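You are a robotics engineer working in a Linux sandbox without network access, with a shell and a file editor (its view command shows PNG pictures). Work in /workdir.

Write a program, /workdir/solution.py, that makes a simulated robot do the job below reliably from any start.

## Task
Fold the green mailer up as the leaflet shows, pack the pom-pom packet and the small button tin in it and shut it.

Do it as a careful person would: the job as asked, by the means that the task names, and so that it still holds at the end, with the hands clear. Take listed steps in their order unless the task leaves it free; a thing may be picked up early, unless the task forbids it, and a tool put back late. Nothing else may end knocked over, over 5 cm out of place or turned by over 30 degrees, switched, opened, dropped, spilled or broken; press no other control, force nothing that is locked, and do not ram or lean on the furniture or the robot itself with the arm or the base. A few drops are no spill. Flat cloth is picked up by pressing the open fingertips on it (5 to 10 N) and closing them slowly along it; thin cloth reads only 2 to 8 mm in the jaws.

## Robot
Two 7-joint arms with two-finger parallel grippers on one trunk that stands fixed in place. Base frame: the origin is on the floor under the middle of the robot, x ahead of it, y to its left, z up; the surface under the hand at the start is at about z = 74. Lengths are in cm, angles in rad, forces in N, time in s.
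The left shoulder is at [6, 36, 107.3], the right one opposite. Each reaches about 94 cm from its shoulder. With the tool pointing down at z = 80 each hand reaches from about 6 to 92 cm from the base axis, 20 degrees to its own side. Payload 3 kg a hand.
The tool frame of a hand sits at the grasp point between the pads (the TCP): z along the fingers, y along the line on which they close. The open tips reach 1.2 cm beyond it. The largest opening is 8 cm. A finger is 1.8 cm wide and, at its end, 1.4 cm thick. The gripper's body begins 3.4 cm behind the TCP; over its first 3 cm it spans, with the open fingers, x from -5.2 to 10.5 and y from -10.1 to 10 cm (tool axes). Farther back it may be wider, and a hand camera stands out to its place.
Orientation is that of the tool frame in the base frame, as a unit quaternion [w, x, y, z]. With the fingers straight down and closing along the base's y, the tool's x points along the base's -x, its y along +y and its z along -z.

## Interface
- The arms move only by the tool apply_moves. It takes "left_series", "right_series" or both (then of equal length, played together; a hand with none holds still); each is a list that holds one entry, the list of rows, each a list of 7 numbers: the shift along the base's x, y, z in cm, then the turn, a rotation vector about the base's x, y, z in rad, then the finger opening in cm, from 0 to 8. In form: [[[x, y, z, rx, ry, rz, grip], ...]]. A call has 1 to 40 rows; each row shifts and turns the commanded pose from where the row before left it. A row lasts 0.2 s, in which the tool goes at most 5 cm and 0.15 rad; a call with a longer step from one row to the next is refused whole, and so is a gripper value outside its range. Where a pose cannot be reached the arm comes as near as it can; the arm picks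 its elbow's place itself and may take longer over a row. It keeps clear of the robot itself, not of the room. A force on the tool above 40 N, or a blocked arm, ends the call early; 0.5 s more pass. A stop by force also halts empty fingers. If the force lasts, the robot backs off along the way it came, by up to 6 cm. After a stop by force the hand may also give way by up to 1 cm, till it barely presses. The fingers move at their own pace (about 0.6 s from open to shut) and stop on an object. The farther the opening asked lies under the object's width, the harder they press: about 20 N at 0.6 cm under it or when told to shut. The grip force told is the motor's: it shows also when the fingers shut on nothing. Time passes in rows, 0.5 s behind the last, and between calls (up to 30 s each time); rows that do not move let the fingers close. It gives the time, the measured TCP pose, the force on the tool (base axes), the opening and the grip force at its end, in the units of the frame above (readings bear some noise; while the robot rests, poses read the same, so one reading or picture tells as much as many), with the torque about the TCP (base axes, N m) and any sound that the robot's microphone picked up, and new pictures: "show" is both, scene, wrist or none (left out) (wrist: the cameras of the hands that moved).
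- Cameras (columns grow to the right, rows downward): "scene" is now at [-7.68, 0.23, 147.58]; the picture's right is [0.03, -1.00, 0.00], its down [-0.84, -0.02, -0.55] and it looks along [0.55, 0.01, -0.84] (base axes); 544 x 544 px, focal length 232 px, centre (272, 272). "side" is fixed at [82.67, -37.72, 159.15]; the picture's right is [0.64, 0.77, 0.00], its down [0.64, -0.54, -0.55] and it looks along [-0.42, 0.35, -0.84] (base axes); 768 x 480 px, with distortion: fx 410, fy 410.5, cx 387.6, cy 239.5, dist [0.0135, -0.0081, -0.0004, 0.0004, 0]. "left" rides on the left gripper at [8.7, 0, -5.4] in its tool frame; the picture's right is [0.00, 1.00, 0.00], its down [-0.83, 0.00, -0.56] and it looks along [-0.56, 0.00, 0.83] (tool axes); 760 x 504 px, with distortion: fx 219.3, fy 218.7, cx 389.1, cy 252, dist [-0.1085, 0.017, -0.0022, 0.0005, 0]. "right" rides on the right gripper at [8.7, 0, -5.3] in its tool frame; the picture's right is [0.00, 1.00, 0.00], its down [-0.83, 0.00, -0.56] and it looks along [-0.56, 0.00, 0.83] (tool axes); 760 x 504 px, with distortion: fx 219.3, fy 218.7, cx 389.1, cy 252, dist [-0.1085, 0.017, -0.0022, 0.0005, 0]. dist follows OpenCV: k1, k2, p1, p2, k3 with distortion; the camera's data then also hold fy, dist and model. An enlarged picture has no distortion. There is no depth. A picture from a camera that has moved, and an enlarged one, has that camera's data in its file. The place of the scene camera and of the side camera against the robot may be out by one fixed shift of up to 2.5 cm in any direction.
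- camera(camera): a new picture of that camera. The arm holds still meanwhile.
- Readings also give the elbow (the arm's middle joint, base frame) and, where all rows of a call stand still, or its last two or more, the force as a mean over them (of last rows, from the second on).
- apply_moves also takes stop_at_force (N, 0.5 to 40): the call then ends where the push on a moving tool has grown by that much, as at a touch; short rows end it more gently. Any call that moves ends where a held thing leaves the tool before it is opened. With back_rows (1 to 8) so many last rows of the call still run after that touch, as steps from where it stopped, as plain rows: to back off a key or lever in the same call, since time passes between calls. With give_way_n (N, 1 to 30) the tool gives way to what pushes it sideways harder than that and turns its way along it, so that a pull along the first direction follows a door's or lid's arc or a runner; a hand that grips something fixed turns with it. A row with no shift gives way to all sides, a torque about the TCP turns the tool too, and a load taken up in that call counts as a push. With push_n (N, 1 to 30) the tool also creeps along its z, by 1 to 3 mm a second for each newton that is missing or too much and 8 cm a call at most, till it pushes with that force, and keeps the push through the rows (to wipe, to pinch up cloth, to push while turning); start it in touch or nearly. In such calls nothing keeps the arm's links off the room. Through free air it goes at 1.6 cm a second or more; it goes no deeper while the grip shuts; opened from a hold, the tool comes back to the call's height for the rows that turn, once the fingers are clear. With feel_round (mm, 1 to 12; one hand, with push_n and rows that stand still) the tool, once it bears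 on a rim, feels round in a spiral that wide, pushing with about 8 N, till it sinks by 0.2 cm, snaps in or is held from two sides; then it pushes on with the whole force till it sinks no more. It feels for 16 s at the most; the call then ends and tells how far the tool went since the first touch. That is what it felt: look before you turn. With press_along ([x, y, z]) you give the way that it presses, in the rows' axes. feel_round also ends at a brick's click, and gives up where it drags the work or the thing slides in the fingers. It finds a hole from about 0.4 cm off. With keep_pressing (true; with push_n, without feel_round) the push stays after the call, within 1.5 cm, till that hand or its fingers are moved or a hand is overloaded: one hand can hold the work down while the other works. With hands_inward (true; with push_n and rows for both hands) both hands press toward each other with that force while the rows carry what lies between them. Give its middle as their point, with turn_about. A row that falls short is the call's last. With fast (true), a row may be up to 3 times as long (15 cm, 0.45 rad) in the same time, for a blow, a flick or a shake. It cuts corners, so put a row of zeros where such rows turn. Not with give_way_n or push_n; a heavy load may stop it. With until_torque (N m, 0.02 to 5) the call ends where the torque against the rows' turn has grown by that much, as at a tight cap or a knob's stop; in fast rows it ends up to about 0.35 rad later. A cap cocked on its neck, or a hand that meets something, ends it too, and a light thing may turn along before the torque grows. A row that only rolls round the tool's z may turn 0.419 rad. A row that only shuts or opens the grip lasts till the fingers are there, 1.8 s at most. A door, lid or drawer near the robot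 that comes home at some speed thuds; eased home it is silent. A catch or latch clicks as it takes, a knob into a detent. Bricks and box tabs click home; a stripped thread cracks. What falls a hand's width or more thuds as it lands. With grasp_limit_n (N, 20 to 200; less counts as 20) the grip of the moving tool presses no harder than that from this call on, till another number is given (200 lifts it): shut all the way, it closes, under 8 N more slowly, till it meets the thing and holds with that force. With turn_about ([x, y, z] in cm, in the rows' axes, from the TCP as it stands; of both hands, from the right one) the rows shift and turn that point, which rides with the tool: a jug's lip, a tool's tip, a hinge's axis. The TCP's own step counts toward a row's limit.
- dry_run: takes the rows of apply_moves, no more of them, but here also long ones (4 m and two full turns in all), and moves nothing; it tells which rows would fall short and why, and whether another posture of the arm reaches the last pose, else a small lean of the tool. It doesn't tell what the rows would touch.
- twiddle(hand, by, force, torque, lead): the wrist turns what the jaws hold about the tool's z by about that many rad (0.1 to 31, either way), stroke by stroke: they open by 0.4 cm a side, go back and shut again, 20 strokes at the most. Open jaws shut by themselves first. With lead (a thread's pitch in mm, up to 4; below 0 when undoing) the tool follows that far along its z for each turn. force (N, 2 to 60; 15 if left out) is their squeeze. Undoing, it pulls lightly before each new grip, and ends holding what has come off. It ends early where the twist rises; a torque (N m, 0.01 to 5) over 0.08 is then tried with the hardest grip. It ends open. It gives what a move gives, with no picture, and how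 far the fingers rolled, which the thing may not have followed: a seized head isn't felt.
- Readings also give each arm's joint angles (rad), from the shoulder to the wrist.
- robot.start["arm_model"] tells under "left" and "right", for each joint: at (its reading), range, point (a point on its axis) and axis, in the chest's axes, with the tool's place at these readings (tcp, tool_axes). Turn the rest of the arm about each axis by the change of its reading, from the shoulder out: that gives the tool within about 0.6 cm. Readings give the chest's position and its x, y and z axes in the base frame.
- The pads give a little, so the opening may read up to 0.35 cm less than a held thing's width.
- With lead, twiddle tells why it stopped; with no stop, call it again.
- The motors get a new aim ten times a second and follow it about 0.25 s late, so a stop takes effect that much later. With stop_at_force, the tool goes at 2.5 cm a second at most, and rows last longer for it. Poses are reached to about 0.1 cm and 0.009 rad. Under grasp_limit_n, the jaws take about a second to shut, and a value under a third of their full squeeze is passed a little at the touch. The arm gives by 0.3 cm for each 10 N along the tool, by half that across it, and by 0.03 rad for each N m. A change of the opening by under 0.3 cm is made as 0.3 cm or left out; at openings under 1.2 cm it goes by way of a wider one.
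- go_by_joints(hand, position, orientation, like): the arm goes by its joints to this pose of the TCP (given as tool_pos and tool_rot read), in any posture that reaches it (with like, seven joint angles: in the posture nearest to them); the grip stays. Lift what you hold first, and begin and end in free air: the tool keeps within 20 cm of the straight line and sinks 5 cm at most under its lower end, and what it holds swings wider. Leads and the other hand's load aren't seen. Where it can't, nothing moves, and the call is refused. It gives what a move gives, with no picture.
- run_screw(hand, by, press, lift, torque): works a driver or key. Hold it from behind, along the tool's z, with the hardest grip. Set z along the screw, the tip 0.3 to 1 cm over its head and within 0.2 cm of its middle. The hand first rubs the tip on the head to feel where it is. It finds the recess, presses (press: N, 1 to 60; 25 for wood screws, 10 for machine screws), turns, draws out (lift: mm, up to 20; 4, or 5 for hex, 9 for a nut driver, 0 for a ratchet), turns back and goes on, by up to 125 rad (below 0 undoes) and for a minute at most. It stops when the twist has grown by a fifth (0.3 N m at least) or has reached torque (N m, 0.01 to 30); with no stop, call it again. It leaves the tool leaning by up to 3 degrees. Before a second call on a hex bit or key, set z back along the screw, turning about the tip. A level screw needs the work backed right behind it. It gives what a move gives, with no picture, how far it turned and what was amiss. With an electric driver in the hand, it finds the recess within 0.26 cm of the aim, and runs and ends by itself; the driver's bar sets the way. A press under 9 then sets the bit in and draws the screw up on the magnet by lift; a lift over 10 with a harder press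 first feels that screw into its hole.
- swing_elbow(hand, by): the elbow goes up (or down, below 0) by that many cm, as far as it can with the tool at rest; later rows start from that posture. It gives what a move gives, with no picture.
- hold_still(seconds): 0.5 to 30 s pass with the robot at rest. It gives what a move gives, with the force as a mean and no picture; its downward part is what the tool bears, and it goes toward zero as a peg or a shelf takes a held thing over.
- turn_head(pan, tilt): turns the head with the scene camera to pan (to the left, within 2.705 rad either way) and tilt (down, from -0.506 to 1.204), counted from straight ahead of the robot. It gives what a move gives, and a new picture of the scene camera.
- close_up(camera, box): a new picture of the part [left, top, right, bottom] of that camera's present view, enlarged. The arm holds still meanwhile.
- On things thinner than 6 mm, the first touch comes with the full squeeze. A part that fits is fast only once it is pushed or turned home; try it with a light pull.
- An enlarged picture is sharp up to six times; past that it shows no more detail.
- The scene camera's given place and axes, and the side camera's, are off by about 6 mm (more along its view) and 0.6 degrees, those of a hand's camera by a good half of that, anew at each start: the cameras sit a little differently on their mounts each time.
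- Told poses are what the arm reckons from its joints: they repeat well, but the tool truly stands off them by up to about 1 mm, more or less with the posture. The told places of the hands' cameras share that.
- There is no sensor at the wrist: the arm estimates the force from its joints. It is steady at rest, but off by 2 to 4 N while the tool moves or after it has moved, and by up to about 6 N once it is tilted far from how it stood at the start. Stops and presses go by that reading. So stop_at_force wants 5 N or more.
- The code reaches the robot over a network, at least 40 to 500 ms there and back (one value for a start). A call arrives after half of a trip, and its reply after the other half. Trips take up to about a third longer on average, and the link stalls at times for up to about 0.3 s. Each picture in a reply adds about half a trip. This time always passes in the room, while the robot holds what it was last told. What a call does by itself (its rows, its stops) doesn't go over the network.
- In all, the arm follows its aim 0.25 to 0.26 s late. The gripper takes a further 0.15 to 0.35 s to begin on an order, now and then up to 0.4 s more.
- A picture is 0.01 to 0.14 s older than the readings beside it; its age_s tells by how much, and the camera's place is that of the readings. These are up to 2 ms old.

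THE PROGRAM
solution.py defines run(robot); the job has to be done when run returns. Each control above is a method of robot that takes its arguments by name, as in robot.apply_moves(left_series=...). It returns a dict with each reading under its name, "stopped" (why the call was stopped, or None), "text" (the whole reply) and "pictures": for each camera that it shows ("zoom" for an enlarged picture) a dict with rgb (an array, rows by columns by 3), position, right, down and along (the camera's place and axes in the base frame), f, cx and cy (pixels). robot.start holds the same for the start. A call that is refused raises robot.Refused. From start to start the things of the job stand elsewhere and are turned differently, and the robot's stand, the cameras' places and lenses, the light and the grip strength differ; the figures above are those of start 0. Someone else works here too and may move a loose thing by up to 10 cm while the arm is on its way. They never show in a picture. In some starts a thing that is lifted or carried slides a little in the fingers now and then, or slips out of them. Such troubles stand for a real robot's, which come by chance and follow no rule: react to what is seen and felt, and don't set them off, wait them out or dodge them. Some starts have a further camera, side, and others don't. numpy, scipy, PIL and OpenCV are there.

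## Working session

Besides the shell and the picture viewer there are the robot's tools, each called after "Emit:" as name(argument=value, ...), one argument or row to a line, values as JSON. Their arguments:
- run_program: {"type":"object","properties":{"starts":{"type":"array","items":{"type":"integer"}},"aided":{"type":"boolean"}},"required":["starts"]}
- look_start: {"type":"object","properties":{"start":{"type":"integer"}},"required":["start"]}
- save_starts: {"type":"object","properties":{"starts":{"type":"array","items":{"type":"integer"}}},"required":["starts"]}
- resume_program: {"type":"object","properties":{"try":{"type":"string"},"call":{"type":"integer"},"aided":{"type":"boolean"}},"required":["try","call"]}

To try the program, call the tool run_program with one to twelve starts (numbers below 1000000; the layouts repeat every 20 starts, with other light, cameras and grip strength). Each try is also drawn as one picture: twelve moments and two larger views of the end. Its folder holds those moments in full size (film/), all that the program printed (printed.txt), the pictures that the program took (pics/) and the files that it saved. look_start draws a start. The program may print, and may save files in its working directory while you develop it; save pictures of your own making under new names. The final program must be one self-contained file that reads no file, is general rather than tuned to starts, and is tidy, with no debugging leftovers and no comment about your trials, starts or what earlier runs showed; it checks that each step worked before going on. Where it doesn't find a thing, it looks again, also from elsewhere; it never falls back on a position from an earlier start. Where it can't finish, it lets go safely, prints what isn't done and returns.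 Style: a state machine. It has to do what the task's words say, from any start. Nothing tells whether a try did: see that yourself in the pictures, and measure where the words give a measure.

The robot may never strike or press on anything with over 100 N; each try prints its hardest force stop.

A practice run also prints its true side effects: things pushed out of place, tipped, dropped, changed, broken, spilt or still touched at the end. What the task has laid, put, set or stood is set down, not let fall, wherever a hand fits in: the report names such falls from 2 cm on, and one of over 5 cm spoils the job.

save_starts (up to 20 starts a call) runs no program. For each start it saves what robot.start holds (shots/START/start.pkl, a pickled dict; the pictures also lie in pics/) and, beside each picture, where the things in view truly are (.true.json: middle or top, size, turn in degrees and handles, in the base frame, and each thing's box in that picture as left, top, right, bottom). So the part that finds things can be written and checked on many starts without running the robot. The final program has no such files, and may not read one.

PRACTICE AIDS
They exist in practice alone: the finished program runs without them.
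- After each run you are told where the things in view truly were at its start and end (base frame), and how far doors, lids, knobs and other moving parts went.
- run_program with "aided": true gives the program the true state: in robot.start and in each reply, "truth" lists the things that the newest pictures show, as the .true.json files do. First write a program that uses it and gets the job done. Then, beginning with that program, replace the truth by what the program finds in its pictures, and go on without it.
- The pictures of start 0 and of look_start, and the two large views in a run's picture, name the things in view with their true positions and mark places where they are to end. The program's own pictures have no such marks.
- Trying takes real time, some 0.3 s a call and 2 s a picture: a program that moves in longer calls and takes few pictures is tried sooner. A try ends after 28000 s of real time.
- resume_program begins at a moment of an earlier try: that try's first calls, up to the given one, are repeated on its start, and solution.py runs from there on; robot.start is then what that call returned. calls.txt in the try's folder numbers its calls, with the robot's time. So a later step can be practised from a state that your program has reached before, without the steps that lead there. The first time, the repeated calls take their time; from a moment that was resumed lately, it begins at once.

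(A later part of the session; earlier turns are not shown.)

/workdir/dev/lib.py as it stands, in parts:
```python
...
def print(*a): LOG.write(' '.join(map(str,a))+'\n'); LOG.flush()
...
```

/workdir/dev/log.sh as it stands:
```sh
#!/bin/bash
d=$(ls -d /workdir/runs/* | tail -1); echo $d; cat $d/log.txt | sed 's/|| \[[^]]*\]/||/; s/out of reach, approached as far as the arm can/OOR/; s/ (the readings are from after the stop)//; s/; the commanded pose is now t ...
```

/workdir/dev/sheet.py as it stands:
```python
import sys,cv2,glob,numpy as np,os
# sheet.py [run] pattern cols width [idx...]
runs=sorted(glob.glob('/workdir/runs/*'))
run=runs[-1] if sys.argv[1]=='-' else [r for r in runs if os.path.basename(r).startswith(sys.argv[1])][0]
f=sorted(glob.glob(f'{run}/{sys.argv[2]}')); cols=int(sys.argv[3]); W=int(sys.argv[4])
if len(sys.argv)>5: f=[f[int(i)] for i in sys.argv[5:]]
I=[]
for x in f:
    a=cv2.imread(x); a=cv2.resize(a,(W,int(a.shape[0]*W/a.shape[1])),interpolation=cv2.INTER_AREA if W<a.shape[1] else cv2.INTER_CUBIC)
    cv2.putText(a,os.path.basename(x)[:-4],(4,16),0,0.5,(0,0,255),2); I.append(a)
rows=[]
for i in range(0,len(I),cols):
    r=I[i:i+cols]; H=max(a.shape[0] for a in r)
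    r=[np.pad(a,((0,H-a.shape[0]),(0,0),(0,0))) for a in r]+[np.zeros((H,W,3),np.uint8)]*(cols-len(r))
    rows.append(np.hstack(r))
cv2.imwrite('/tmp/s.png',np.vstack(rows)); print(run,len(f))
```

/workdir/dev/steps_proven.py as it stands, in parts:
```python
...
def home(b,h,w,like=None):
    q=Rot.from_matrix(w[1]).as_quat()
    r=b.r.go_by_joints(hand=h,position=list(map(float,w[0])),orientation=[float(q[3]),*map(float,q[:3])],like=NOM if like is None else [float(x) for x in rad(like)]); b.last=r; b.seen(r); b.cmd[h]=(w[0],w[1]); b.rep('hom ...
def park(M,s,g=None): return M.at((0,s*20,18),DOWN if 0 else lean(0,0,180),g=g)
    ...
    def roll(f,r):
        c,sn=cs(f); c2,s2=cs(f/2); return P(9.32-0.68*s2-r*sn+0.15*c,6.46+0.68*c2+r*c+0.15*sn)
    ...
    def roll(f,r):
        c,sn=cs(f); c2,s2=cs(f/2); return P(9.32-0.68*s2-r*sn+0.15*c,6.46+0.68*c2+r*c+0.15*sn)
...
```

Emit:
run_program(
  starts=[24,32,37],
  aided=true,
)

```text
start 24: the program ran to its end; ended at 15 s after 12 calls; force stops 0; side effects: none; picture: runs/050_start24/film.png
truly, at the start (base frame, cm): green mailer middle [62.1, 2.3, 74.1], turned 54.0 degrees; pom-pom packet middle [64.1, 29.1, 74.9], turned -32.0 degrees; green mailer inside top [61.8, 2.5, 74.3], turned 54.0 degrees; small button tin middle [64.0, -24.6, 74.9], turned -9.0 degrees; green mailer right lid wing middle [54.1, 21.0, 74.1], turned to 0.0 degrees (shut 90.0, open 0.0); green mailer right back ear middle [61.8, 16.6, 74.1], turned to 0.0 degrees (shut 90.0, open 0.0); end board middle [65.5, 50.3, 79.1], turned -90.0 degrees; green mailer left front ear middle [62.4, -12.1, 74.1], turned to -0.0 degrees (shut 90.0, open 0.0); green mailer tuck flap middle [41.3, 17.3, 74.1], turned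 to -0.0 degrees (shut 90.0, open 0.0); green mailer lid middle [48.0, 12.5, 74.1], turned to -0.0 degrees (shut 90.0, open 0.0); green mailer left wall top middle [52.7, -10.7, 74.1], turned to 0.0 degrees (shut 90.0, open 0.0); green mailer left inner wall middle [50.7, -13.5, 74.1], turned to 0.0 degrees (shut 90.0, open 0.0); green mailer left outer wall middle [54.8, -7.9, 74.1], turned to -0.0 degrees (shut 90.0, open 0.0); green mailer back wall middle [55.0, 7.4, 74.1], turned to -0.0 degrees (shut 90.0, open 0.0); green mailer right inner wall middle [73.5, 18.0, 74.1], turned to 0.0 degrees (shut 90.0, open 0.0); green mailer right wall top middle [71.5, 15.2, 74.1], turned to 0.0 degrees (shut 90.0, open 0.0)
truly, at the end (base frame, cm): green mailer middle [62.1, 2.3, 74.1], turned 54.0 degrees; pom-pom packet middle [64.1, 29.1, 74.9], turned -32.0 degrees; green mailer inside top [61.8, 2.5, 74.3], turned 54.0 degrees; small button tin middle [64.0, -24.6, 74.9], turned -9.0 degrees; green mailer back wall middle [55.0, 7.4, 74.1], turned to -0.0 degrees (shut 90.0, open 0.0); green mailer right back ear middle [61.8, 16.6, 74.1], turned to 0.0 degrees (shut 90.0, open 0.0); green mailer lid middle [48.0, 12.5, 74.1], turned to -0.0 degrees (shut 90.0, open 0.0); green mailer right outer wall middle [69.4, 12.4, 74.1], turned to -0.0 degrees (shut 90.0, open 0.0); green mailer right lid wing middle [54.1, 21.0, 74.1], turned to 0.0 degrees (shut 90.0, open 0.0); green mailer right wall top middle [71.5, 15.2, 74.1], turned to 0.0 degrees (shut 90.0, open 0.0); green mailer left back ear middle [48.4, -2.0, 74.1], turned to 0.0 degrees (shut 90.0, open 0.0); green mailer front wall middle [69.2, -2.9, 74.1], turned to 0.0 degrees (shut 90.0, open 0.0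); green mailer left lid wing middle [41.8, 4.0, 74.1], turned to 0.0 degrees (shut 90.0, open 0.0); green mailer left outer wall middle [54.8, -7.9, 74.1], turned to -0.0 degrees (shut 90.0, open 0.0); green mailer right inner wall middle [73.5, 18.0, 74.1], turned to 0.0 degrees (shut 90.0, open 0.0); green mailer right front ear middle [75.9, 6.5, 74.1], turned to -0.0 degrees (shut 90.0, open 0.0)
truly, parts that move: green mailer right lid wing turns from 90 (shut) to 0 (open) degrees: 0 at the start, 0 to 0 on the way, 0 at the end; green mailer right back ear turns from 90 (shut) to 0 (open) degrees: 0 at the start, 0 to 0 on the way, 0 at the end; green mailer left front ear turns from 90 (shut) to 0 (open) degrees: -0 at the start, -0 to -0 on the way, -0 at the end; green mailer tuck flap turns from 90 (shut) to 0 (open) degrees: -0 at the start, -0 to -0 on the way, -0 at the end; green mailer lid turns from 90 (shut) to 0 (open) degrees: -0 at the start, -0 to -0 on the way, -0 at the end; green mailer left wall top turns from 90 (shut) to 0 (open) degrees: 0 at the start, 0 to 0 on the way, 0 at the end; green mailer left inner wall turns from 90 (shut) to 0 (open) degrees: 0 at the start, 0 to 0 on the way, 0 at the end; green mailer left outer wall turns from 90 (shut) to 0 (open) degrees: -0 at the start, -0 to -0 on the way, -0 at the end

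start 32: the program ran to its end; ended at 16 s after 12 calls; force stops 0; side effects: none; picture: runs/050_start32/film.png
truly, at the start (base frame, cm): green mailer middle [35.2, 4.0, 74.1], turned -106.0 degrees; pom-pom packet middle [42.8, 40.3, 74.9], turned -169.0 degrees; green mailer inside top [35.6, 3.9, 74.3], turned -106.0 degrees; small button tin middle [31.2, -28.9, 74.9], turned -120.0 degrees; end board middle [45.5, 55.3, 79.1], turned -90.0 degrees; green mailer tuck flap middle [60.0, -2.9, 74.1], turned to -0.0 degrees (shut 90.0, open 0.0); green mailer right lid wing middle [49.2, -10.8, 74.1], turned to 0.0 degrees (shut 90.0, open 0.0); green mailer left inner wall middle [40.5, 22.7, 74.1], turned to 0.0 degrees (shut 90.0, open 0.0); green mailer left wall top middle [39.5, 19.4, 74.1], turned to 0.0 degrees (shut 90.0, open 0.0); green mailer lid middle [52.0, -0.7, 74.1], turned to -0.0 degrees (shut 90.0, open 0.0); green mailer left outer wall middle [38.6, 16.1, 74.1], turned to -0.0 degrees (shut 90.0, open 0.0); green mailer left back ear middle [46.7, 12.7, 74.1], turned to 0.0 degrees (shut 90.0, open 0.0); locking pin middle [51.3, 63.7, 76.6], turned -90.0 degrees; mailer leaflet middle [79.6, 10.0, 87.3], turned -85.0 degrees; green mailer right back ear middle [40.5, -9.4, 74.1], turned to 0.0 degrees (shut 90.0, open 0.0); rod rest middle [45.5, 62.5, 75.5], turned -90.0 degrees
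truly, at the end (base frame, cm): green mailer middle [35.2, 4.0, 74.1], turned -106.0 degrees; pom-pom packet middle [42.8, 40.3, 74.9], turned -169.0 degrees; green mailer inside top [35.6, 3.9, 74.3], turned -106.0 degrees; small button tin middle [31.2, -28.9, 74.9], turned -120.0 degrees; green mailer back wall middle [43.7, 1.6, 74.1], turned to -0.0 degrees (shut 90.0, open 0.0); green mailer left back ear middle [46.7, 12.7, 74.1], turned to 0.0 degrees (shut 90.0, open 0.0); green mailer left outer wall middle [38.6, 16.1, 74.1], turned to -0.0 degrees (shut 90.0, open 0.0); green mailer lid middle [52.0, -0.7, 74.1], turned to -0.0 degrees (shut 90.0, open 0.0); green mailer left wall top middle [39.5, 19.4, 74.1], turned to 0.0 degrees (shut 90.0, open 0.0); green mailer left lid wing middle [54.9, 9.4, 74.1], turned to 0.0 degrees (shut 90.0, open 0.0); green mailer front wall middle [26.8, 6.4, 74.1], turned to 0.0 degrees (shut 90.0, open 0.0); end board middle [45.5, 55.3, 79.1], turned -90.0 degrees; green mailer left inner wall middle [40.5, 22.7, 74.1], turned to 0.0 degrees (shut 90.0, open 0.0); green mailer left front ear middle [30.0, 17.4, 74.1], turned to -0.0 degrees (shut 90.0, open 0.0); green mailer right back ear middle [40.5, -9.4, 74.1], turned to 0.0 degrees (shut 90.0, open 0.0); green mailer right outer wall middle [31.8, -8.0, 74.1], turned to -0.0 degrees (shut 90.0, open 0.0)
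truly, parts that move: green mailer tuck flap turns from 90 (shut) to 0 (open) degrees: -0 at the start, -0 to -0 on the way, -0 at the end; green mailer right lid wing turns from 90 (shut) to 0 (open) degrees: 0 at the start, 0 to 0 on the way, 0 at the end; green mailer left inner wall turns from 90 (shut) to 0 (open) degrees: 0 at the start, 0 to 0 on the way, 0 at the end; green mailer left wall top turns from 90 (shut) to 0 (open) degrees: 0 at the start, 0 to 0 on the way, 0 at the end; green mailer lid turns from 90 (shut) to 0 (open) degrees: -0 at the start, -0 to -0 on the way, -0 at the end; green mailer left outer wall turns from 90 (shut) to 0 (open) degrees: -0 at the start, -0 to -0 on the way, -0 at the end; green mailer left back ear turns from 90 (shut) to 0 (open) degrees: 0 at the start, 0 to 0 on the way, 0 at the end; green mailer right back ear turns from 90 (shut) to 0 (open) degrees: 0 at the start, 0 to 0 on the way, 0 at the end

start 37: the program ran to its end; ended at 18 s after 12 calls; force stops 0; side effects: none; picture: runs/050_start37/film.png
truly, at the start (base frame, cm): green mailer middle [45.9, -4.6, 74.1], turned -89.0 degrees; pom-pom packet middle [43.1, 25.4, 74.9], turned 20.0 degrees; green mailer inside top [46.3, -4.6, 74.3], turned -89.0 degrees; small button tin middle [46.8, -37.0, 74.9], turned -46.0 degrees; green mailer right inner wall middle [46.4, -24.0, 74.1], turned to 0.0 degrees (shut 90.0, open 0.0); green mailer right wall top middle [46.3, -20.6, 74.1], turned to 0.0 degrees (shut 90.0, open 0.0); green mailer right outer wall middle [46.2, -17.1, 74.1], turned to -0.0 degrees (shut 90.0, open 0.0); green mailer right back ear middle [54.9, -15.9, 74.1], turned to 0.0 degrees (shut 90.0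, open 0.0); green mailer right front ear middle [37.5, -16.3, 74.1], turned to -0.0 degrees (shut 90.0, open 0.0); green mailer right lid wing middle [63.6, -14.7, 74.1], turned to 0.0 degrees (shut 90.0, open 0.0); green mailer left inner wall middle [45.4, 14.8, 74.1], turned to 0.0 degrees (shut 90.0, open 0.0); green mailer left wall top middle [45.5, 11.4, 74.1], turned to 0.0 degrees (shut 90.0, open 0.0); green mailer left back ear middle [54.3, 7.1, 74.1], turned to 0.0 degrees (shut 90.0, open 0.0); green mailer left outer wall middle [45.6, 7.9, 74.1], turned to -0.0 degrees (shut 90.0, open 0.0); green mailer left lid wing middle [63.1, 6.3, 74.1], turned to 0.0 degrees (shut 90.0, open 0.0); green mailer back wall middle [54.7, -4.4, 74.1], turned to -0.0 degrees (shut 90.0, open 0.0)
truly, at the end (base frame, cm): green mailer middle [45.9, -4.6, 74.1], turned -89.0 degrees; pom-pom packet middle [43.1, 25.4, 74.9], turned 20.0 degrees; green mailer inside top [46.3, -4.6, 74.3], turned -89.0 degrees; small button tin middle [46.8, -37.0, 74.9], turned -46.0 degrees; green mailer back wall middle [54.7, -4.4, 74.1], turned to -0.0 degrees (shut 90.0, open 0.0); end board middle [50.5, 45.3, 79.1], turned -90.0 degrees; green mailer left back ear middle [54.3, 7.1, 74.1], turned to 0.0 degrees (shut 90.0, open 0.0); green mailer left outer wall middle [45.6, 7.9, 74.1], turned to -0.0 degrees (shut 90.0, open 0.0); green mailer lid middle [63.3, -4.2, 74.1], turned to -0.0 degrees (shut 90.0, open 0.0); green mailer left wall top middle [45.5, 11.4, 74.1], turned to 0.0 degrees (shut 90.0, open 0.0); green mailer left lid wing middle [63.1, 6.3, 74.1], turned to 0.0 degrees (shut 90.0, open 0.0); green mailer front wall middle [37.1, -4.9, 74.1], turned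 to 0.0 degrees (shut 90.0, open 0.0); green mailer left front ear middle [36.9, 6.6, 74.1], turned to -0.0 degrees (shut 90.0, open 0.0); green mailer right back ear middle [54.9, -15.9, 74.1], turned to 0.0 degrees (shut 90.0, open 0.0); green mailer left inner wall middle [45.4, 14.8, 74.1], turned to 0.0 degrees (shut 90.0, open 0.0); green mailer right outer wall middle [46.2, -17.1, 74.1], turned to -0.0 degrees (shut 90.0, open 0.0)
truly, parts that move: green mailer right inner wall turns from 90 (shut) to 0 (open) degrees: 0 at the start, 0 to 0 on the way, 0 at the end; green mailer right wall top turns from 90 (shut) to 0 (open) degrees: 0 at the start, 0 to 0 on the way, 0 at the end; green mailer right outer wall turns from 90 (shut) to 0 (open) degrees: -0 at the start, -0 to -0 on the way, -0 at the end; green mailer right back ear turns from 90 (shut) to 0 (open) degrees: 0 at the start, 0 to 0 on the way, 0 at the end; green mailer right front ear turns from 90 (shut) to 0 (open) degrees: -0 at the start, -0 to -0 on the way, -0 at the end; green mailer right lid wing turns from 90 (shut) to 0 (open) degrees: 0 at the start, 0 to 0 on the way, 0 at the end; green mailer left inner wall turns from 90 (shut) to 0 (open) degrees: 0 at the start, 0 to 0 on the way, 0 at the end; green mailer left wall top turns from 90 (shut) to 0 (open) degrees: 0 at the start, 0 to 0 on the way, 0 at the end
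```

```bash
cd /workdir; dev/log.sh; python3 dev/sheet.py - 'pics/*.png' 3 600 -5 -4 -3 -2 -1; ls runs/052*/pics; python3 -c "
import pickle,glob
D=pickle.load(open(glob.glob('runs/052*/data.pkl')[0],'rb'))
for k in ('scene','wide'): print({a:(b.shape if a=='rgb' else b) for a,b in D[k].items()})
print({a:(b.shape if a=='rgb' else b) for a,b in D['wrist'][0].items()})"
```

```text
/workdir/runs/050_start37
<start> [45.89 -4.63] 1.2 || -89 0 
  home wanted [  12.    3.   19.  129.   -1.   48. -206.] 16.4
[home] t=10 |r F=-2,-0,-1 rq=[-50,36,87,126,-43,59,-208] || -89 0 
[view] t=10 |r F=-2,-0,-1 rq=[-50,36,87,126,-43,59,-208] || -89 0 
[view] t=14 |r F=-2,-0,-1 rq=[25,1,11,131,0,47,-142] || -89 0 
[view] t=18 |r F=-2,0,-1 rq=[30,10,8,119,-2,50,-50] || -89 0 
/workdir/runs/050_start37 5ls: cannot access 'runs/052*/pics': No such file or directory
Traceback (most recent call last):
  File "<string>", line 3, in <module>
    D=pickle.load(open(glob.glob('runs/052*/data.pkl')[0],'rb'))
                       ~~~~~~~~~~~~~~~~~~~~~~~~~~~~~~~^^^
IndexError: list index out of range
```

View /tmp/s.png

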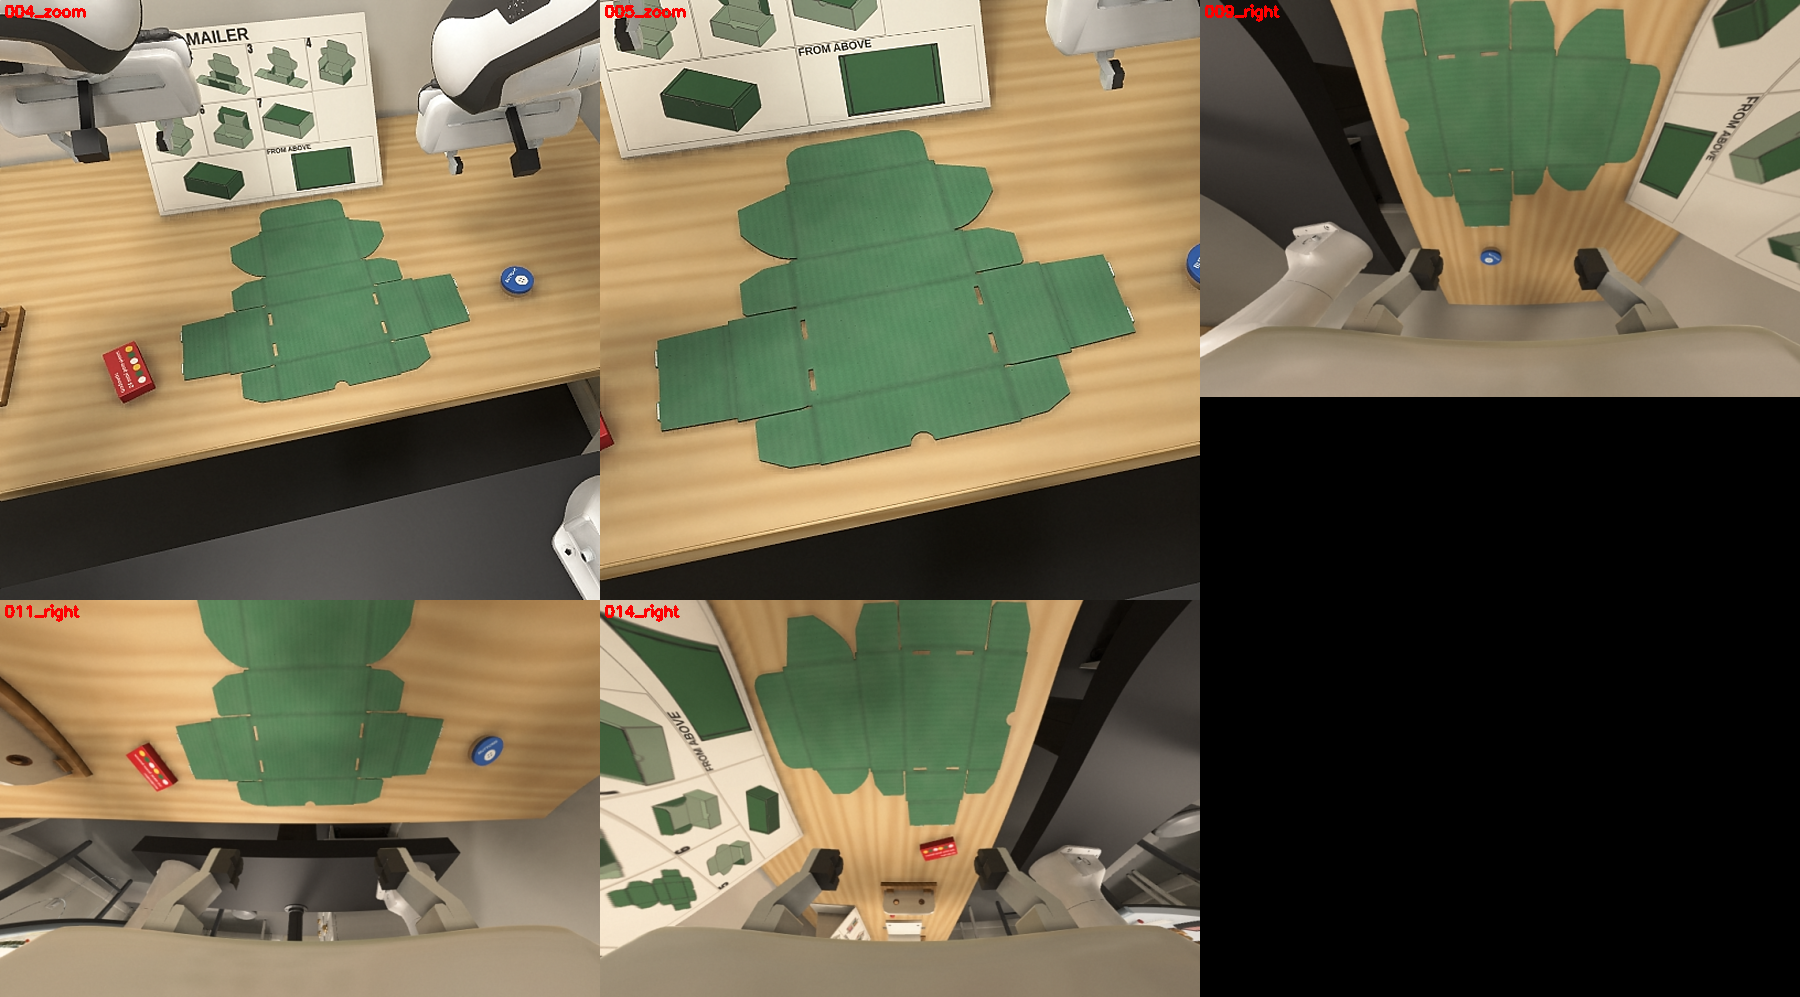

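```bash
cd /workdir; mkdir -p src; cat > src/1_geometry.py <<'E'
"""Fold the green mailer, pack the pom-pom packet and the button tin in it, and shut it.

Lengths are in cm and angles in degrees. The mailer's own frame has its origin under the middle
of the base, x toward the lid and y to the left. Strokes are written in that frame for the left
hand (side +1) and are mirrored for the right one (side -1).
"""
from collections import namedtuple
from dataclasses import dataclass, field, replace

import cv2
import numpy as np
from scipy.optimize import least_squares
from scipy.spatial.transform import Rotation

LEFT, RIGHT = 1, -1
HAND = {LEFT: "left", RIGHT: "right"}


class Trouble(Exception):
    """A step did not go as it should."""


# ---------------------------------------------------------------- geometry

def vec(*values):
    return np.array(values, float)


def cos_sin(angle):
    return np.cos(np.radians(angle)), np.sin(np.radians(angle))


def wrap(angle):
    return (angle + 180) % 360 - 180


def turn(axis, angle):
    return Rotation.from_rotvec(vec(*axis) * np.radians(angle)).as_matrix()


def rotvec(matrix):
    return Rotation.from_matrix(matrix).as_rotvec()


def lean(toward, by, camera):
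    """A hand whose top leans toward one azimuth, with its camera standing toward another."""
    c, s = cos_sin(toward)
    return turn((-s, c, 0), by) @ turn((0, 0, 1), camera) @ np.diag([1.0, -1.0, -1.0])


class Pose(namedtuple("Pose", "p R grip")):
    """The TCP's place, the tool's axes and the opening (None keeps it)."""

    def shifted(self, x=0.0, y=0.0, z=0.0):
        return self._replace(p=self.p + vec(x, y, z))

    def opened(self, grip):
        return self._replace(grip=grip)


def tip_at(point, R, grip=None, tip=(0, 0, 1.2)):
    """The pose that puts a point of the fingers, given in tool axes, at a place."""
    return Pose(vec(*point) - R @ vec(*tip), R, grip)


@dataclass(frozen=True)
class Frame:
    """A place and a heading on the table."""
    x: float
    y: float
    z: float
    yaw: float

    @property
    def R(self):
        return turn((0, 0, 1), self.yaw)

    def world(self, points):
        return np.asarray(points, float) @ self.R.T + vec(self.x, self.y, self.z)

    def local(self, points):
        return (np.asarray(points, float) - vec(self.x, self.y, self.z)) @ self.R

    def pose(self, side, pose):
        """A left-hand pose in this frame, as the hand on that side takes it."""
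        mirror = np.diag([1.0, side, 1.0])
        return Pose(self.world(mirror @ pose.p), self.R @ mirror @ pose.R @ mirror, pose.grip)

    def off(self, other):
        """How far the two frames are apart, at a hand's width from their origins."""
        return np.hypot(self.x - other.x, self.y - other.y) + 0.2 * abs(wrap(self.yaw - other.yaw))


# ---------------------------------------------------------------- the mailer's card

CARD = 0.3
WALL_X, WALL_TOP, SIDE_Y = 5.65, 6.6, 9.32
LID_HINGE, LID_LENGTH = vec(5.8, 0, 6.45), 10.97
Panel = namedtuple("Panel", "parent hinge outward corners")


def cut_panels():
    """The blank: each panel with its parent, its hinge and its outline as it lies flat."""
    def both(half):
        return half + [(x, -y) for x, y in reversed(half)]

    notch = [(-11.87 + 1.1 * c, 1.1 * s) for c, s in map(cos_sin, (15, 45, 70, 90))]
    ear = [(11.7, 8.99), (11.55, 11.85), (10.1, 14.25), (6.45, 14.25), (6.0, 13.9), (5.95, 8.99)]
    wing = [(22.4, 8.2), (20.5, 13.65), (17.0, 13.65), (16.1, 13.1), (14.4, 11.9), (13.4, 10.9),
            (12.8, 10.0), (12.35, 8.9), (12.3, 8.2)]
    panels = {
        "base": (None, (0, 0), (1, 0), both([(-5.65, 9.32), (5.65, 9.32)])),
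        "front": ("base", (-5.65, 0), (-1, 0), both(notch + [(-11.87, 9.05), (-5.65, 9.05)])),
        "back": ("base", (5.65, 0), (1, 0), both([(5.65, 9.05), (11.95, 9.05)])),
        "lid": ("back", (11.95, 0), (1, 0), both([(11.95, 8.3), (22.92, 8.3)])),
        "flap": ("lid", (22.92, 0), (1, 0), both([(22.92, 7.8), (26.4, 7.8), (27.9, 7.2), (28.62, 5.6)])),
    }
    for s, name in HAND.items():
        for part, parent, y, corners in (
                ("front ear", "front", 8.99, [(-x, y) for x, y in ear]),
                ("back ear", "back", 8.99, ear),
                ("wing", "lid", 8.2, wing),
                ("outer", "base", 9.32, [(-5.85, 9.32), (-5.85, 15.63), (5.85, 15.63), (5.85, 9.32)]),
                ("top", name + " outer", 15.63, [(-5.85, 15.63), (-5.85, 16.31), (5.85, 16.31), (5.85, 15.63)]),
                ("inner", name + " top", 16.31, [(-5.4, 16.31), (-5.1, 22.5), (5.1, 22.5), (5.4, 16.31)])):
            panels[f"{name} {part}"] = (parent, (0, s * y), (0, s), [(a, s * b) for a, b in corners])
    return {name: Panel(parent, vec(*hinge, 0), vec(*outward, 0), np.array([(x, y, 0.0) for x, y in corners]))
            for name, (parent, hinge, outward, corners) in panels.items()}


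def along_rim(corners, step=0.5):
    """Points round an outline, each with the outward normal of its edge."""
    ahead = np.roll(corners, -1, 0)
    sense = np.sign(np.cross(corners, ahead)[:, 2].sum())
    points, normals = [], []
    for a, b in zip(corners, ahead):
        length = np.linalg.norm(b - a)
        count = int(length / step) + 1
        points += [a + (b - a) * (i + 0.5) / count for i in range(count)]
        normals += [np.cross(b - a, vec(0, 0, sense)) / length] * count
    return np.array(points), np.array(normals)


PANELS = cut_panels()
RIMS = {name: along_rim(panel.corners) for name, panel in PANELS.items()}


@dataclass(frozen=True)
class Mailer(Frame):
    """Where the mailer is and how far each of its creases is folded."""
    folds: dict = field(default_factory=dict)

    def folded(self, folds):
        return replace(self, folds={**self.folds, **folds})

    def placements(self):
        """For each panel, the turn and shift that take it from the flat blank to where it is."""
        placed = {"base": (self.R, vec(self.x, self.y, self.z + CARD / 2))}
        for name, (parent, hinge, outward, _) in PANELS.items():
            if parent and self.folds.get(name):
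                R, t = placed[parent]
                fold = turn((outward[1], -outward[0], 0), self.folds[name])
                placed[name] = R @ fold, t + R @ (hinge - fold @ hinge)
            elif parent:
                placed[name] = placed[parent]
        return placed

    def faces(self, eye):
        """The same, for the face of each panel that is seen from a point."""
        return {name: (R, t + R[:, 2] * np.sign(R[:, 2] @ (eye - t)) * CARD / 2)
                for name, (R, t) in self.placements().items()}


E
cat > src/2_vision.py <<'E'
# ---------------------------------------------------------------- pictures

class View:
    """A picture with its camera, put right by a shift (cm) and a turn (degrees) in its own axes."""

    def __init__(self, picture, mount=None):
        self.picture = picture
        self.rgb = np.asarray(picture["rgb"])
        self.eye = vec(*picture["position"])
        self.axes = np.array([picture["right"], picture["down"], picture["along"]], float)
        if mount is not None:
            self.eye = self.eye + mount[:3] @ self.axes
            self.axes = Rotation.from_rotvec(np.radians(mount[3:])).as_matrix().T @ self.axes
        self.focal = vec(picture["f"], picture.get("fy", picture["f"]))
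        self.centre = vec(picture["cx"], picture["cy"]) - 0.5

    def project(self, points):
        local = (np.asarray(points, float) - self.eye) @ self.axes.T
        x, y = np.moveaxis(local[..., :2] / np.maximum(local[..., 2:], 1e-3), -1, 0)
        if self.picture.get("dist") is not None:
            k1, k2, p1, p2, k3 = self.picture["dist"]
            r2 = np.minimum(x * x + y * y, 8)
            k = 1 + r2 * (k1 + r2 * (k2 + r2 * k3))
            x, y = x * k + 2 * p1 * x * y + p2 * (r2 + 2 * x * x), y * k + p1 * (r2 + 2 * y * y) + 2 * p2 * x * y
        return np.stack([x, y], -1) * self.focal + self.centre

    def pixel_size(self, point):
        return np.linalg.norm(point - self.eye) / self.focal[0]

    def smooth(self):
        return cv2.GaussianBlur(self.rgb.astype(np.float32), (0, 0), 0.7)


def sample(image, pixels):
    pixels = np.clip(pixels, -9999, 9999).astype(np.float32)
    return cv2.remap(image, pixels[..., 0], pixels[..., 1], cv2.INTER_LINEAR)


def is_green(rgb):
    r, g, b = np.moveaxis(rgb, -1, 0)
    return (g > 1.2 * r + 3) & (g > 1.08 * b + 2)


def is_red(rgb):
    r, g, b = np.moveaxis(rgb, -1, 0)
    return (r > 2.1 * g + 10) & (r > 1.9 * b + 10)


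def is_blue(rgb):
    r, g, b = np.moveaxis(rgb, -1, 0)
    return (b > 1.5 * r + 10) & (b > 1.15 * g + 3)


def disc(radius):
    size = 2 * max(1, int(round(radius))) + 1
    return cv2.getStructuringElement(cv2.MORPH_ELLIPSE, (size, size))


def fill(shape, polygons):
    mask = np.zeros(shape, np.uint8)
    for polygon in polygons:
        cv2.fillPoly(mask, [np.int32(np.round(np.clip(polygon, -9999, 9999) * 16))], 1, shift=4)
    return mask


class Chart:
    """A grid over the table; its rows run along x and its columns along y."""

    def __init__(self, step, x=(12, 110), y=(-70, 70)):
        self.step, self.origin = step, vec(x[0], y[0])
        self.x, self.y = np.meshgrid(np.arange(*x, step), np.arange(*y, step), indexing="ij")

    def of(self, view, z, image=None):
        """What a view shows on the level z, as from straight above."""
        points = np.stack([self.x, self.y, np.full_like(self.x, z)], -1)
        return sample(view.smooth() if image is None else image, view.project(points))

    def cells(self, points):
        return ((np.asarray(points)[..., :2] - self.origin) / self.step)[..., ::-1]

    def place(self, cell):
        return vec(*cell)[::-1] * self.step + self.origin


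# ---------------------------------------------------------------- finding the mailer

def silhouette(view, mailer):
    return fill(view.rgb.shape[:2], [view.project(PANELS[name].corners @ R.T + t)
                                     for name, (R, t) in mailer.faces(view.eye).items()])


def match_coarsely(view, green, mailer, yaws):
    """The mailer moved to where its silhouette, cast on the table, covers the green best."""
    chart = Chart(0.6, (-15, 150), (-90, 90))
    score = chart.of(view, mailer.z + CARD, green)
    best = (-np.inf, mailer)
    for yaw in yaws:
        guess = replace(mailer, yaw=yaw)
        shadows = []
        for name, (R, t) in guess.placements().items():
            rays = PANELS[name].corners @ R.T + t - view.eye
            shadows.append(chart.cells(view.eye + rays * (mailer.z + CARD - view.eye[2]) / rays[:, 2:]))
        low, high = np.floor(np.vstack(shadows).min(0)), np.vstack(shadows).max(0)
        stencil = fill(np.int32(high - low + 2)[::-1], [s - low for s in shadows]).astype(np.float32)
        _, value, _, cell = cv2.minMaxLoc(cv2.matchTemplate(score, stencil, cv2.TM_CCORR))
        if value > best[0]:
            dy, dx = (vec(*cell) - low) * chart.step
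            best = value, replace(guess, x=guess.x + dx, y=guess.y + dy)
    return best[1]


def rim_pixels(view, mailer, chosen):
    faces = mailer.faces(view.eye)
    return view.project(np.vstack([RIMS[name][0][which] @ faces[name][0].T + faces[name][1]
                                   for name, which in chosen.items()]))


def find_edges(view, mailer, reach):
    """Pair the points of the model's silhouette with the nearest end of the green.

    Gives the points chosen on each panel, the pixels found, the directions searched and the
    share of the silhouette that was found.
    """
    covered, smooth = silhouette(view, mailer).astype(np.float32), view.smooth()
    steps = np.arange(-reach - 2.5, reach + 2.6, 0.5)
    green, greenness = is_green(smooth).astype(np.float32), smooth[..., 1] - smooth[..., 0]
    size = vec(*covered.shape[::-1])
    chosen, found, ways, total = {}, [], [], 0
    for name, (R, t) in mailer.faces(view.eye).items():
        points, normals = RIMS[name]
        pixels = view.project(points @ R.T + t)
        along = view.project((points + 0.2 * np.cross(normals, (0, 0, 1))) @ R.T + t) - pixels
        outward = view.project((points + 0.2 * normals) @ R.T + t) - pixels
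        way = along[:, ::-1] * (1, -1) / (np.linalg.norm(along, axis=1, keepdims=True) + 1e-9)
        way *= np.where((way * outward).sum(1, keepdims=True) < 0, -1, 1)
        beyond = pixels[:, None] + way[:, None] * vec(1.6, 3, 5)[:, None]
        outer = (sample(covered, beyond).max(1) < 0.5) & ((pixels > 8) & (pixels < size - 8)).all(1)
        line = pixels[:, None] + way[:, None] * steps[:, None]
        inside = sample(green, line) > 0.5
        ends = inside[:, :-9] & inside[:, 2:-7] & inside[:, 4:-5] & ~inside[:, 5:-4] & ~inside[:, 7:-2]
        nearest = np.where(ends, abs(steps[4:-5]), np.inf).argmin(1)
        good = outer & ends.any(1)
        window = nearest[:, None] + np.arange(9)
        drop = np.take_along_axis(np.maximum(-np.diff(sample(greenness, line)), 0), window, 1) + 1e-6
        offset = (drop * (steps[window] + 0.25)).sum(1) / drop.sum(1)
        chosen[name], total = good, total + outer.sum()
        found.append((pixels + way * offset[:, None])[good])
        ways.append(way[good])
    found = np.vstack(found)
    return chosen, found, np.vstack(ways), len(found) / max(total, 1)


def fit_edges(pictures, mailer, creases=(), mount=None, loose_mount=None, move=True):
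    """Fit the mailer's place, some of its creases and, if it is loose, the camera's mount.

    Gives the mailer, the mount and the share of the silhouette that lies on an edge.
    """
    mount = np.zeros(6) if mount is None else mount
    spread = np.r_[np.full(3, 20 if move else 1e-3), np.full(len(creases), 6.0),
                   np.full(6, 1e-3) if loose_mount is None else loose_mount]
    free = spread > 0.01

    def unpack(values):
        change = np.zeros(len(spread))
        change[free] = values * spread[free]
        folds = {name: mailer.folds.get(name, 0) + d for name, d in zip(creases, change[3:])}
        moved = replace(mailer, x=mailer.x + change[0], y=mailer.y + change[1], yaw=wrap(mailer.yaw + change[2]))
        return moved.folded(folds), mount + change[-6:]

    def misses(values, pairs):
        guess, shift = unpack(values)
        gaps = [((rim_pixels(View(picture, shift), guess, chosen) - found) * ways).sum(1)
                for picture, (chosen, found, ways, _) in zip(pictures, pairs)]
        return np.r_[np.concatenate(gaps), 0.5 * values]

    values = np.zeros(free.sum())
    for reach in (1.6, 0.9, 0.5, 0.35):
        guess, shift = unpack(values)
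        views = [View(picture, shift) for picture in pictures]
        pairs = [find_edges(view, guess, max(2, reach / view.pixel_size(guess.world((0, 0, 0))))) for view in views]
        if min(len(pair[1]) for pair in pairs) < 20:
            return guess, shift, 0.0
        values = least_squares(misses, values, args=(pairs,), loss="cauchy", f_scale=0.4 + reach,
                               x_scale="jac", max_nfev=12).x
    return (*unpack(values), min(pair[3] for pair in pairs))


E
cat > /tmp/t.py <<'E'
import pickle,glob,time,sys
exec(open('/workdir/src/1_geometry.py').read()+open('/workdir/src/2_vision.py').read())
np.set_printoptions(precision=2,suppress=True,linewidth=150)
for f in sorted(glob.glob('/workdir/runs/050*/data.pkl')):
    D=pickle.load(open(f,'rb')); T=D['truth']; m=T['green mailer']
    v=View(D['wide']); t=time.time(); g=np.where(is_green(v.smooth()),1,-1).astype(np.float32)
    M=match_coarsely(v,g,Mailer(50,0,74,0),range(-180,180,5)); t1=time.time()
    M,_,q=fit_edges([D['zoom']],M); print('truth',m['centre'],m['yaw']+90,'head %.2f %.2f %.2f q%.2f'%(M.x,M.y,M.yaw,q),'%.2f %.2f'%(t1-t,time.time()-t1))
    W=[]
    for p in D['wrist']:
        N,_,q=fit_edges([p],M); N,_,q=fit_edges([p],N); W.append(N); print('   wrist %.2f %.2f %.2f q%.2f'%(N.x,N.y,N.yaw,q))
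    t=time.time(); N,mt,q=fit_edges(D['wrist'],W[1],loose_mount=vec(.4,.4,.4,.4,.4,.4)); print('   joint %.2f %.2f %.2f q%.2f'%(N.x,N.y,N.yaw,q),mt,time.time()-t)
    v=View(D['zoom']); d=vec(M.x-N.x,M.y-N.y,0); _,mh,q=fit_edges([D['zoom']],N,mount=np.r_[-v.axes@d,0,0,0],loose_mount=vec(2,2,2,.8,.8,.8),move=False); print('   head mount',mh,q)
    v=View(D['zoom'],mh); X,Y=np.meshgrid(np.arange(30,-13,-.04),np.arange(24,-24,-.04),indexing='ij')
    im=sample(v.rgb,v.project(N.world(np.stack([X,Y,X*0+.3],-1))))[...,::-1].copy()
    for P in PANELS.values(): cv2.polylines(im,[np.int32(np.c_[24-P.corners[:,1],30-P.corners[:,0]]/.04*16)],True,(0,0,255),1,cv2.LINE_AA,4)
    cv2.imwrite('/tmp/s.png',im)
print({a:(b.shape if a=='rgb' else b) for a,b in D['wide'].items()})
E
python3 /tmp/t.py
```

```text
truth [62.1, 2.3, 74.1] 144.0 head 66.53 2.03 144.00 q0.52 0.23 0.20
   wrist 66.27 -0.17 137.32 q0.07
   wrist 66.57 -0.07 144.64 q0.08
   wrist 62.32 1.99 143.60 q0.68
   joint 67.80 -0.18 144.55 q0.06 [ 0.03 -0.62  0.72 -0.37  0.03  0.01] 0.8135874271392822
   head mount [ 3.41 -1.9   4.02 -0.89 -0.26  0.53] 0.967741935483871
truth [35.2, 4.0, 74.1] -16.0 head 37.09 3.83 -15.59 q0.47 0.19 0.15
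   wrist 35.99 4.43 -17.66 q0.48
   wrist 35.17 4.61 -16.04 q0.44
   wrist 35.28 3.70 -14.94 q0.50
   joint 35.33 4.06 -15.93 q0.91 [ 0.    0.07 -1.18 -0.17 -0.    0.  ] 0.5524463653564453
   head mount [ 0.5   0.83  2.16 -0.42 -0.17 -0.26] 0.976
truth [45.9, -4.6, 74.1] 1.0 head 46.43 -3.36 1.20 q0.98 0.17 0.14
   wrist 45.80 -4.66 1.46 q0.98
   wrist 45.95 -4.82 1.54 q0.95
   wrist 45.77 -4.96 1.65 q0.97
   joint 45.79 -4.81 1.68 q0.95 [-0.09  0.13 -0.02 -0.06  0.15 -0.07] 0.5305492877960205
   head mount [ 0.53 -0.02  0.26 -0.11  0.52 -0.49] 0.9759358288770054
{'position': array([ -7.38,  -2.08, 148.15]), 'right': array([-0.23, -0.97,  0.  ]), 'down': array([-0.78,  0.18, -0.6 ]), 'along': array([ 0.59, -0.14, -0.8 ]), 'f': 509.3, 'cx': 357.0, 'cy': 280.5, 'age_s': 0.035, 'rgb': (544, 544, 3)}
```

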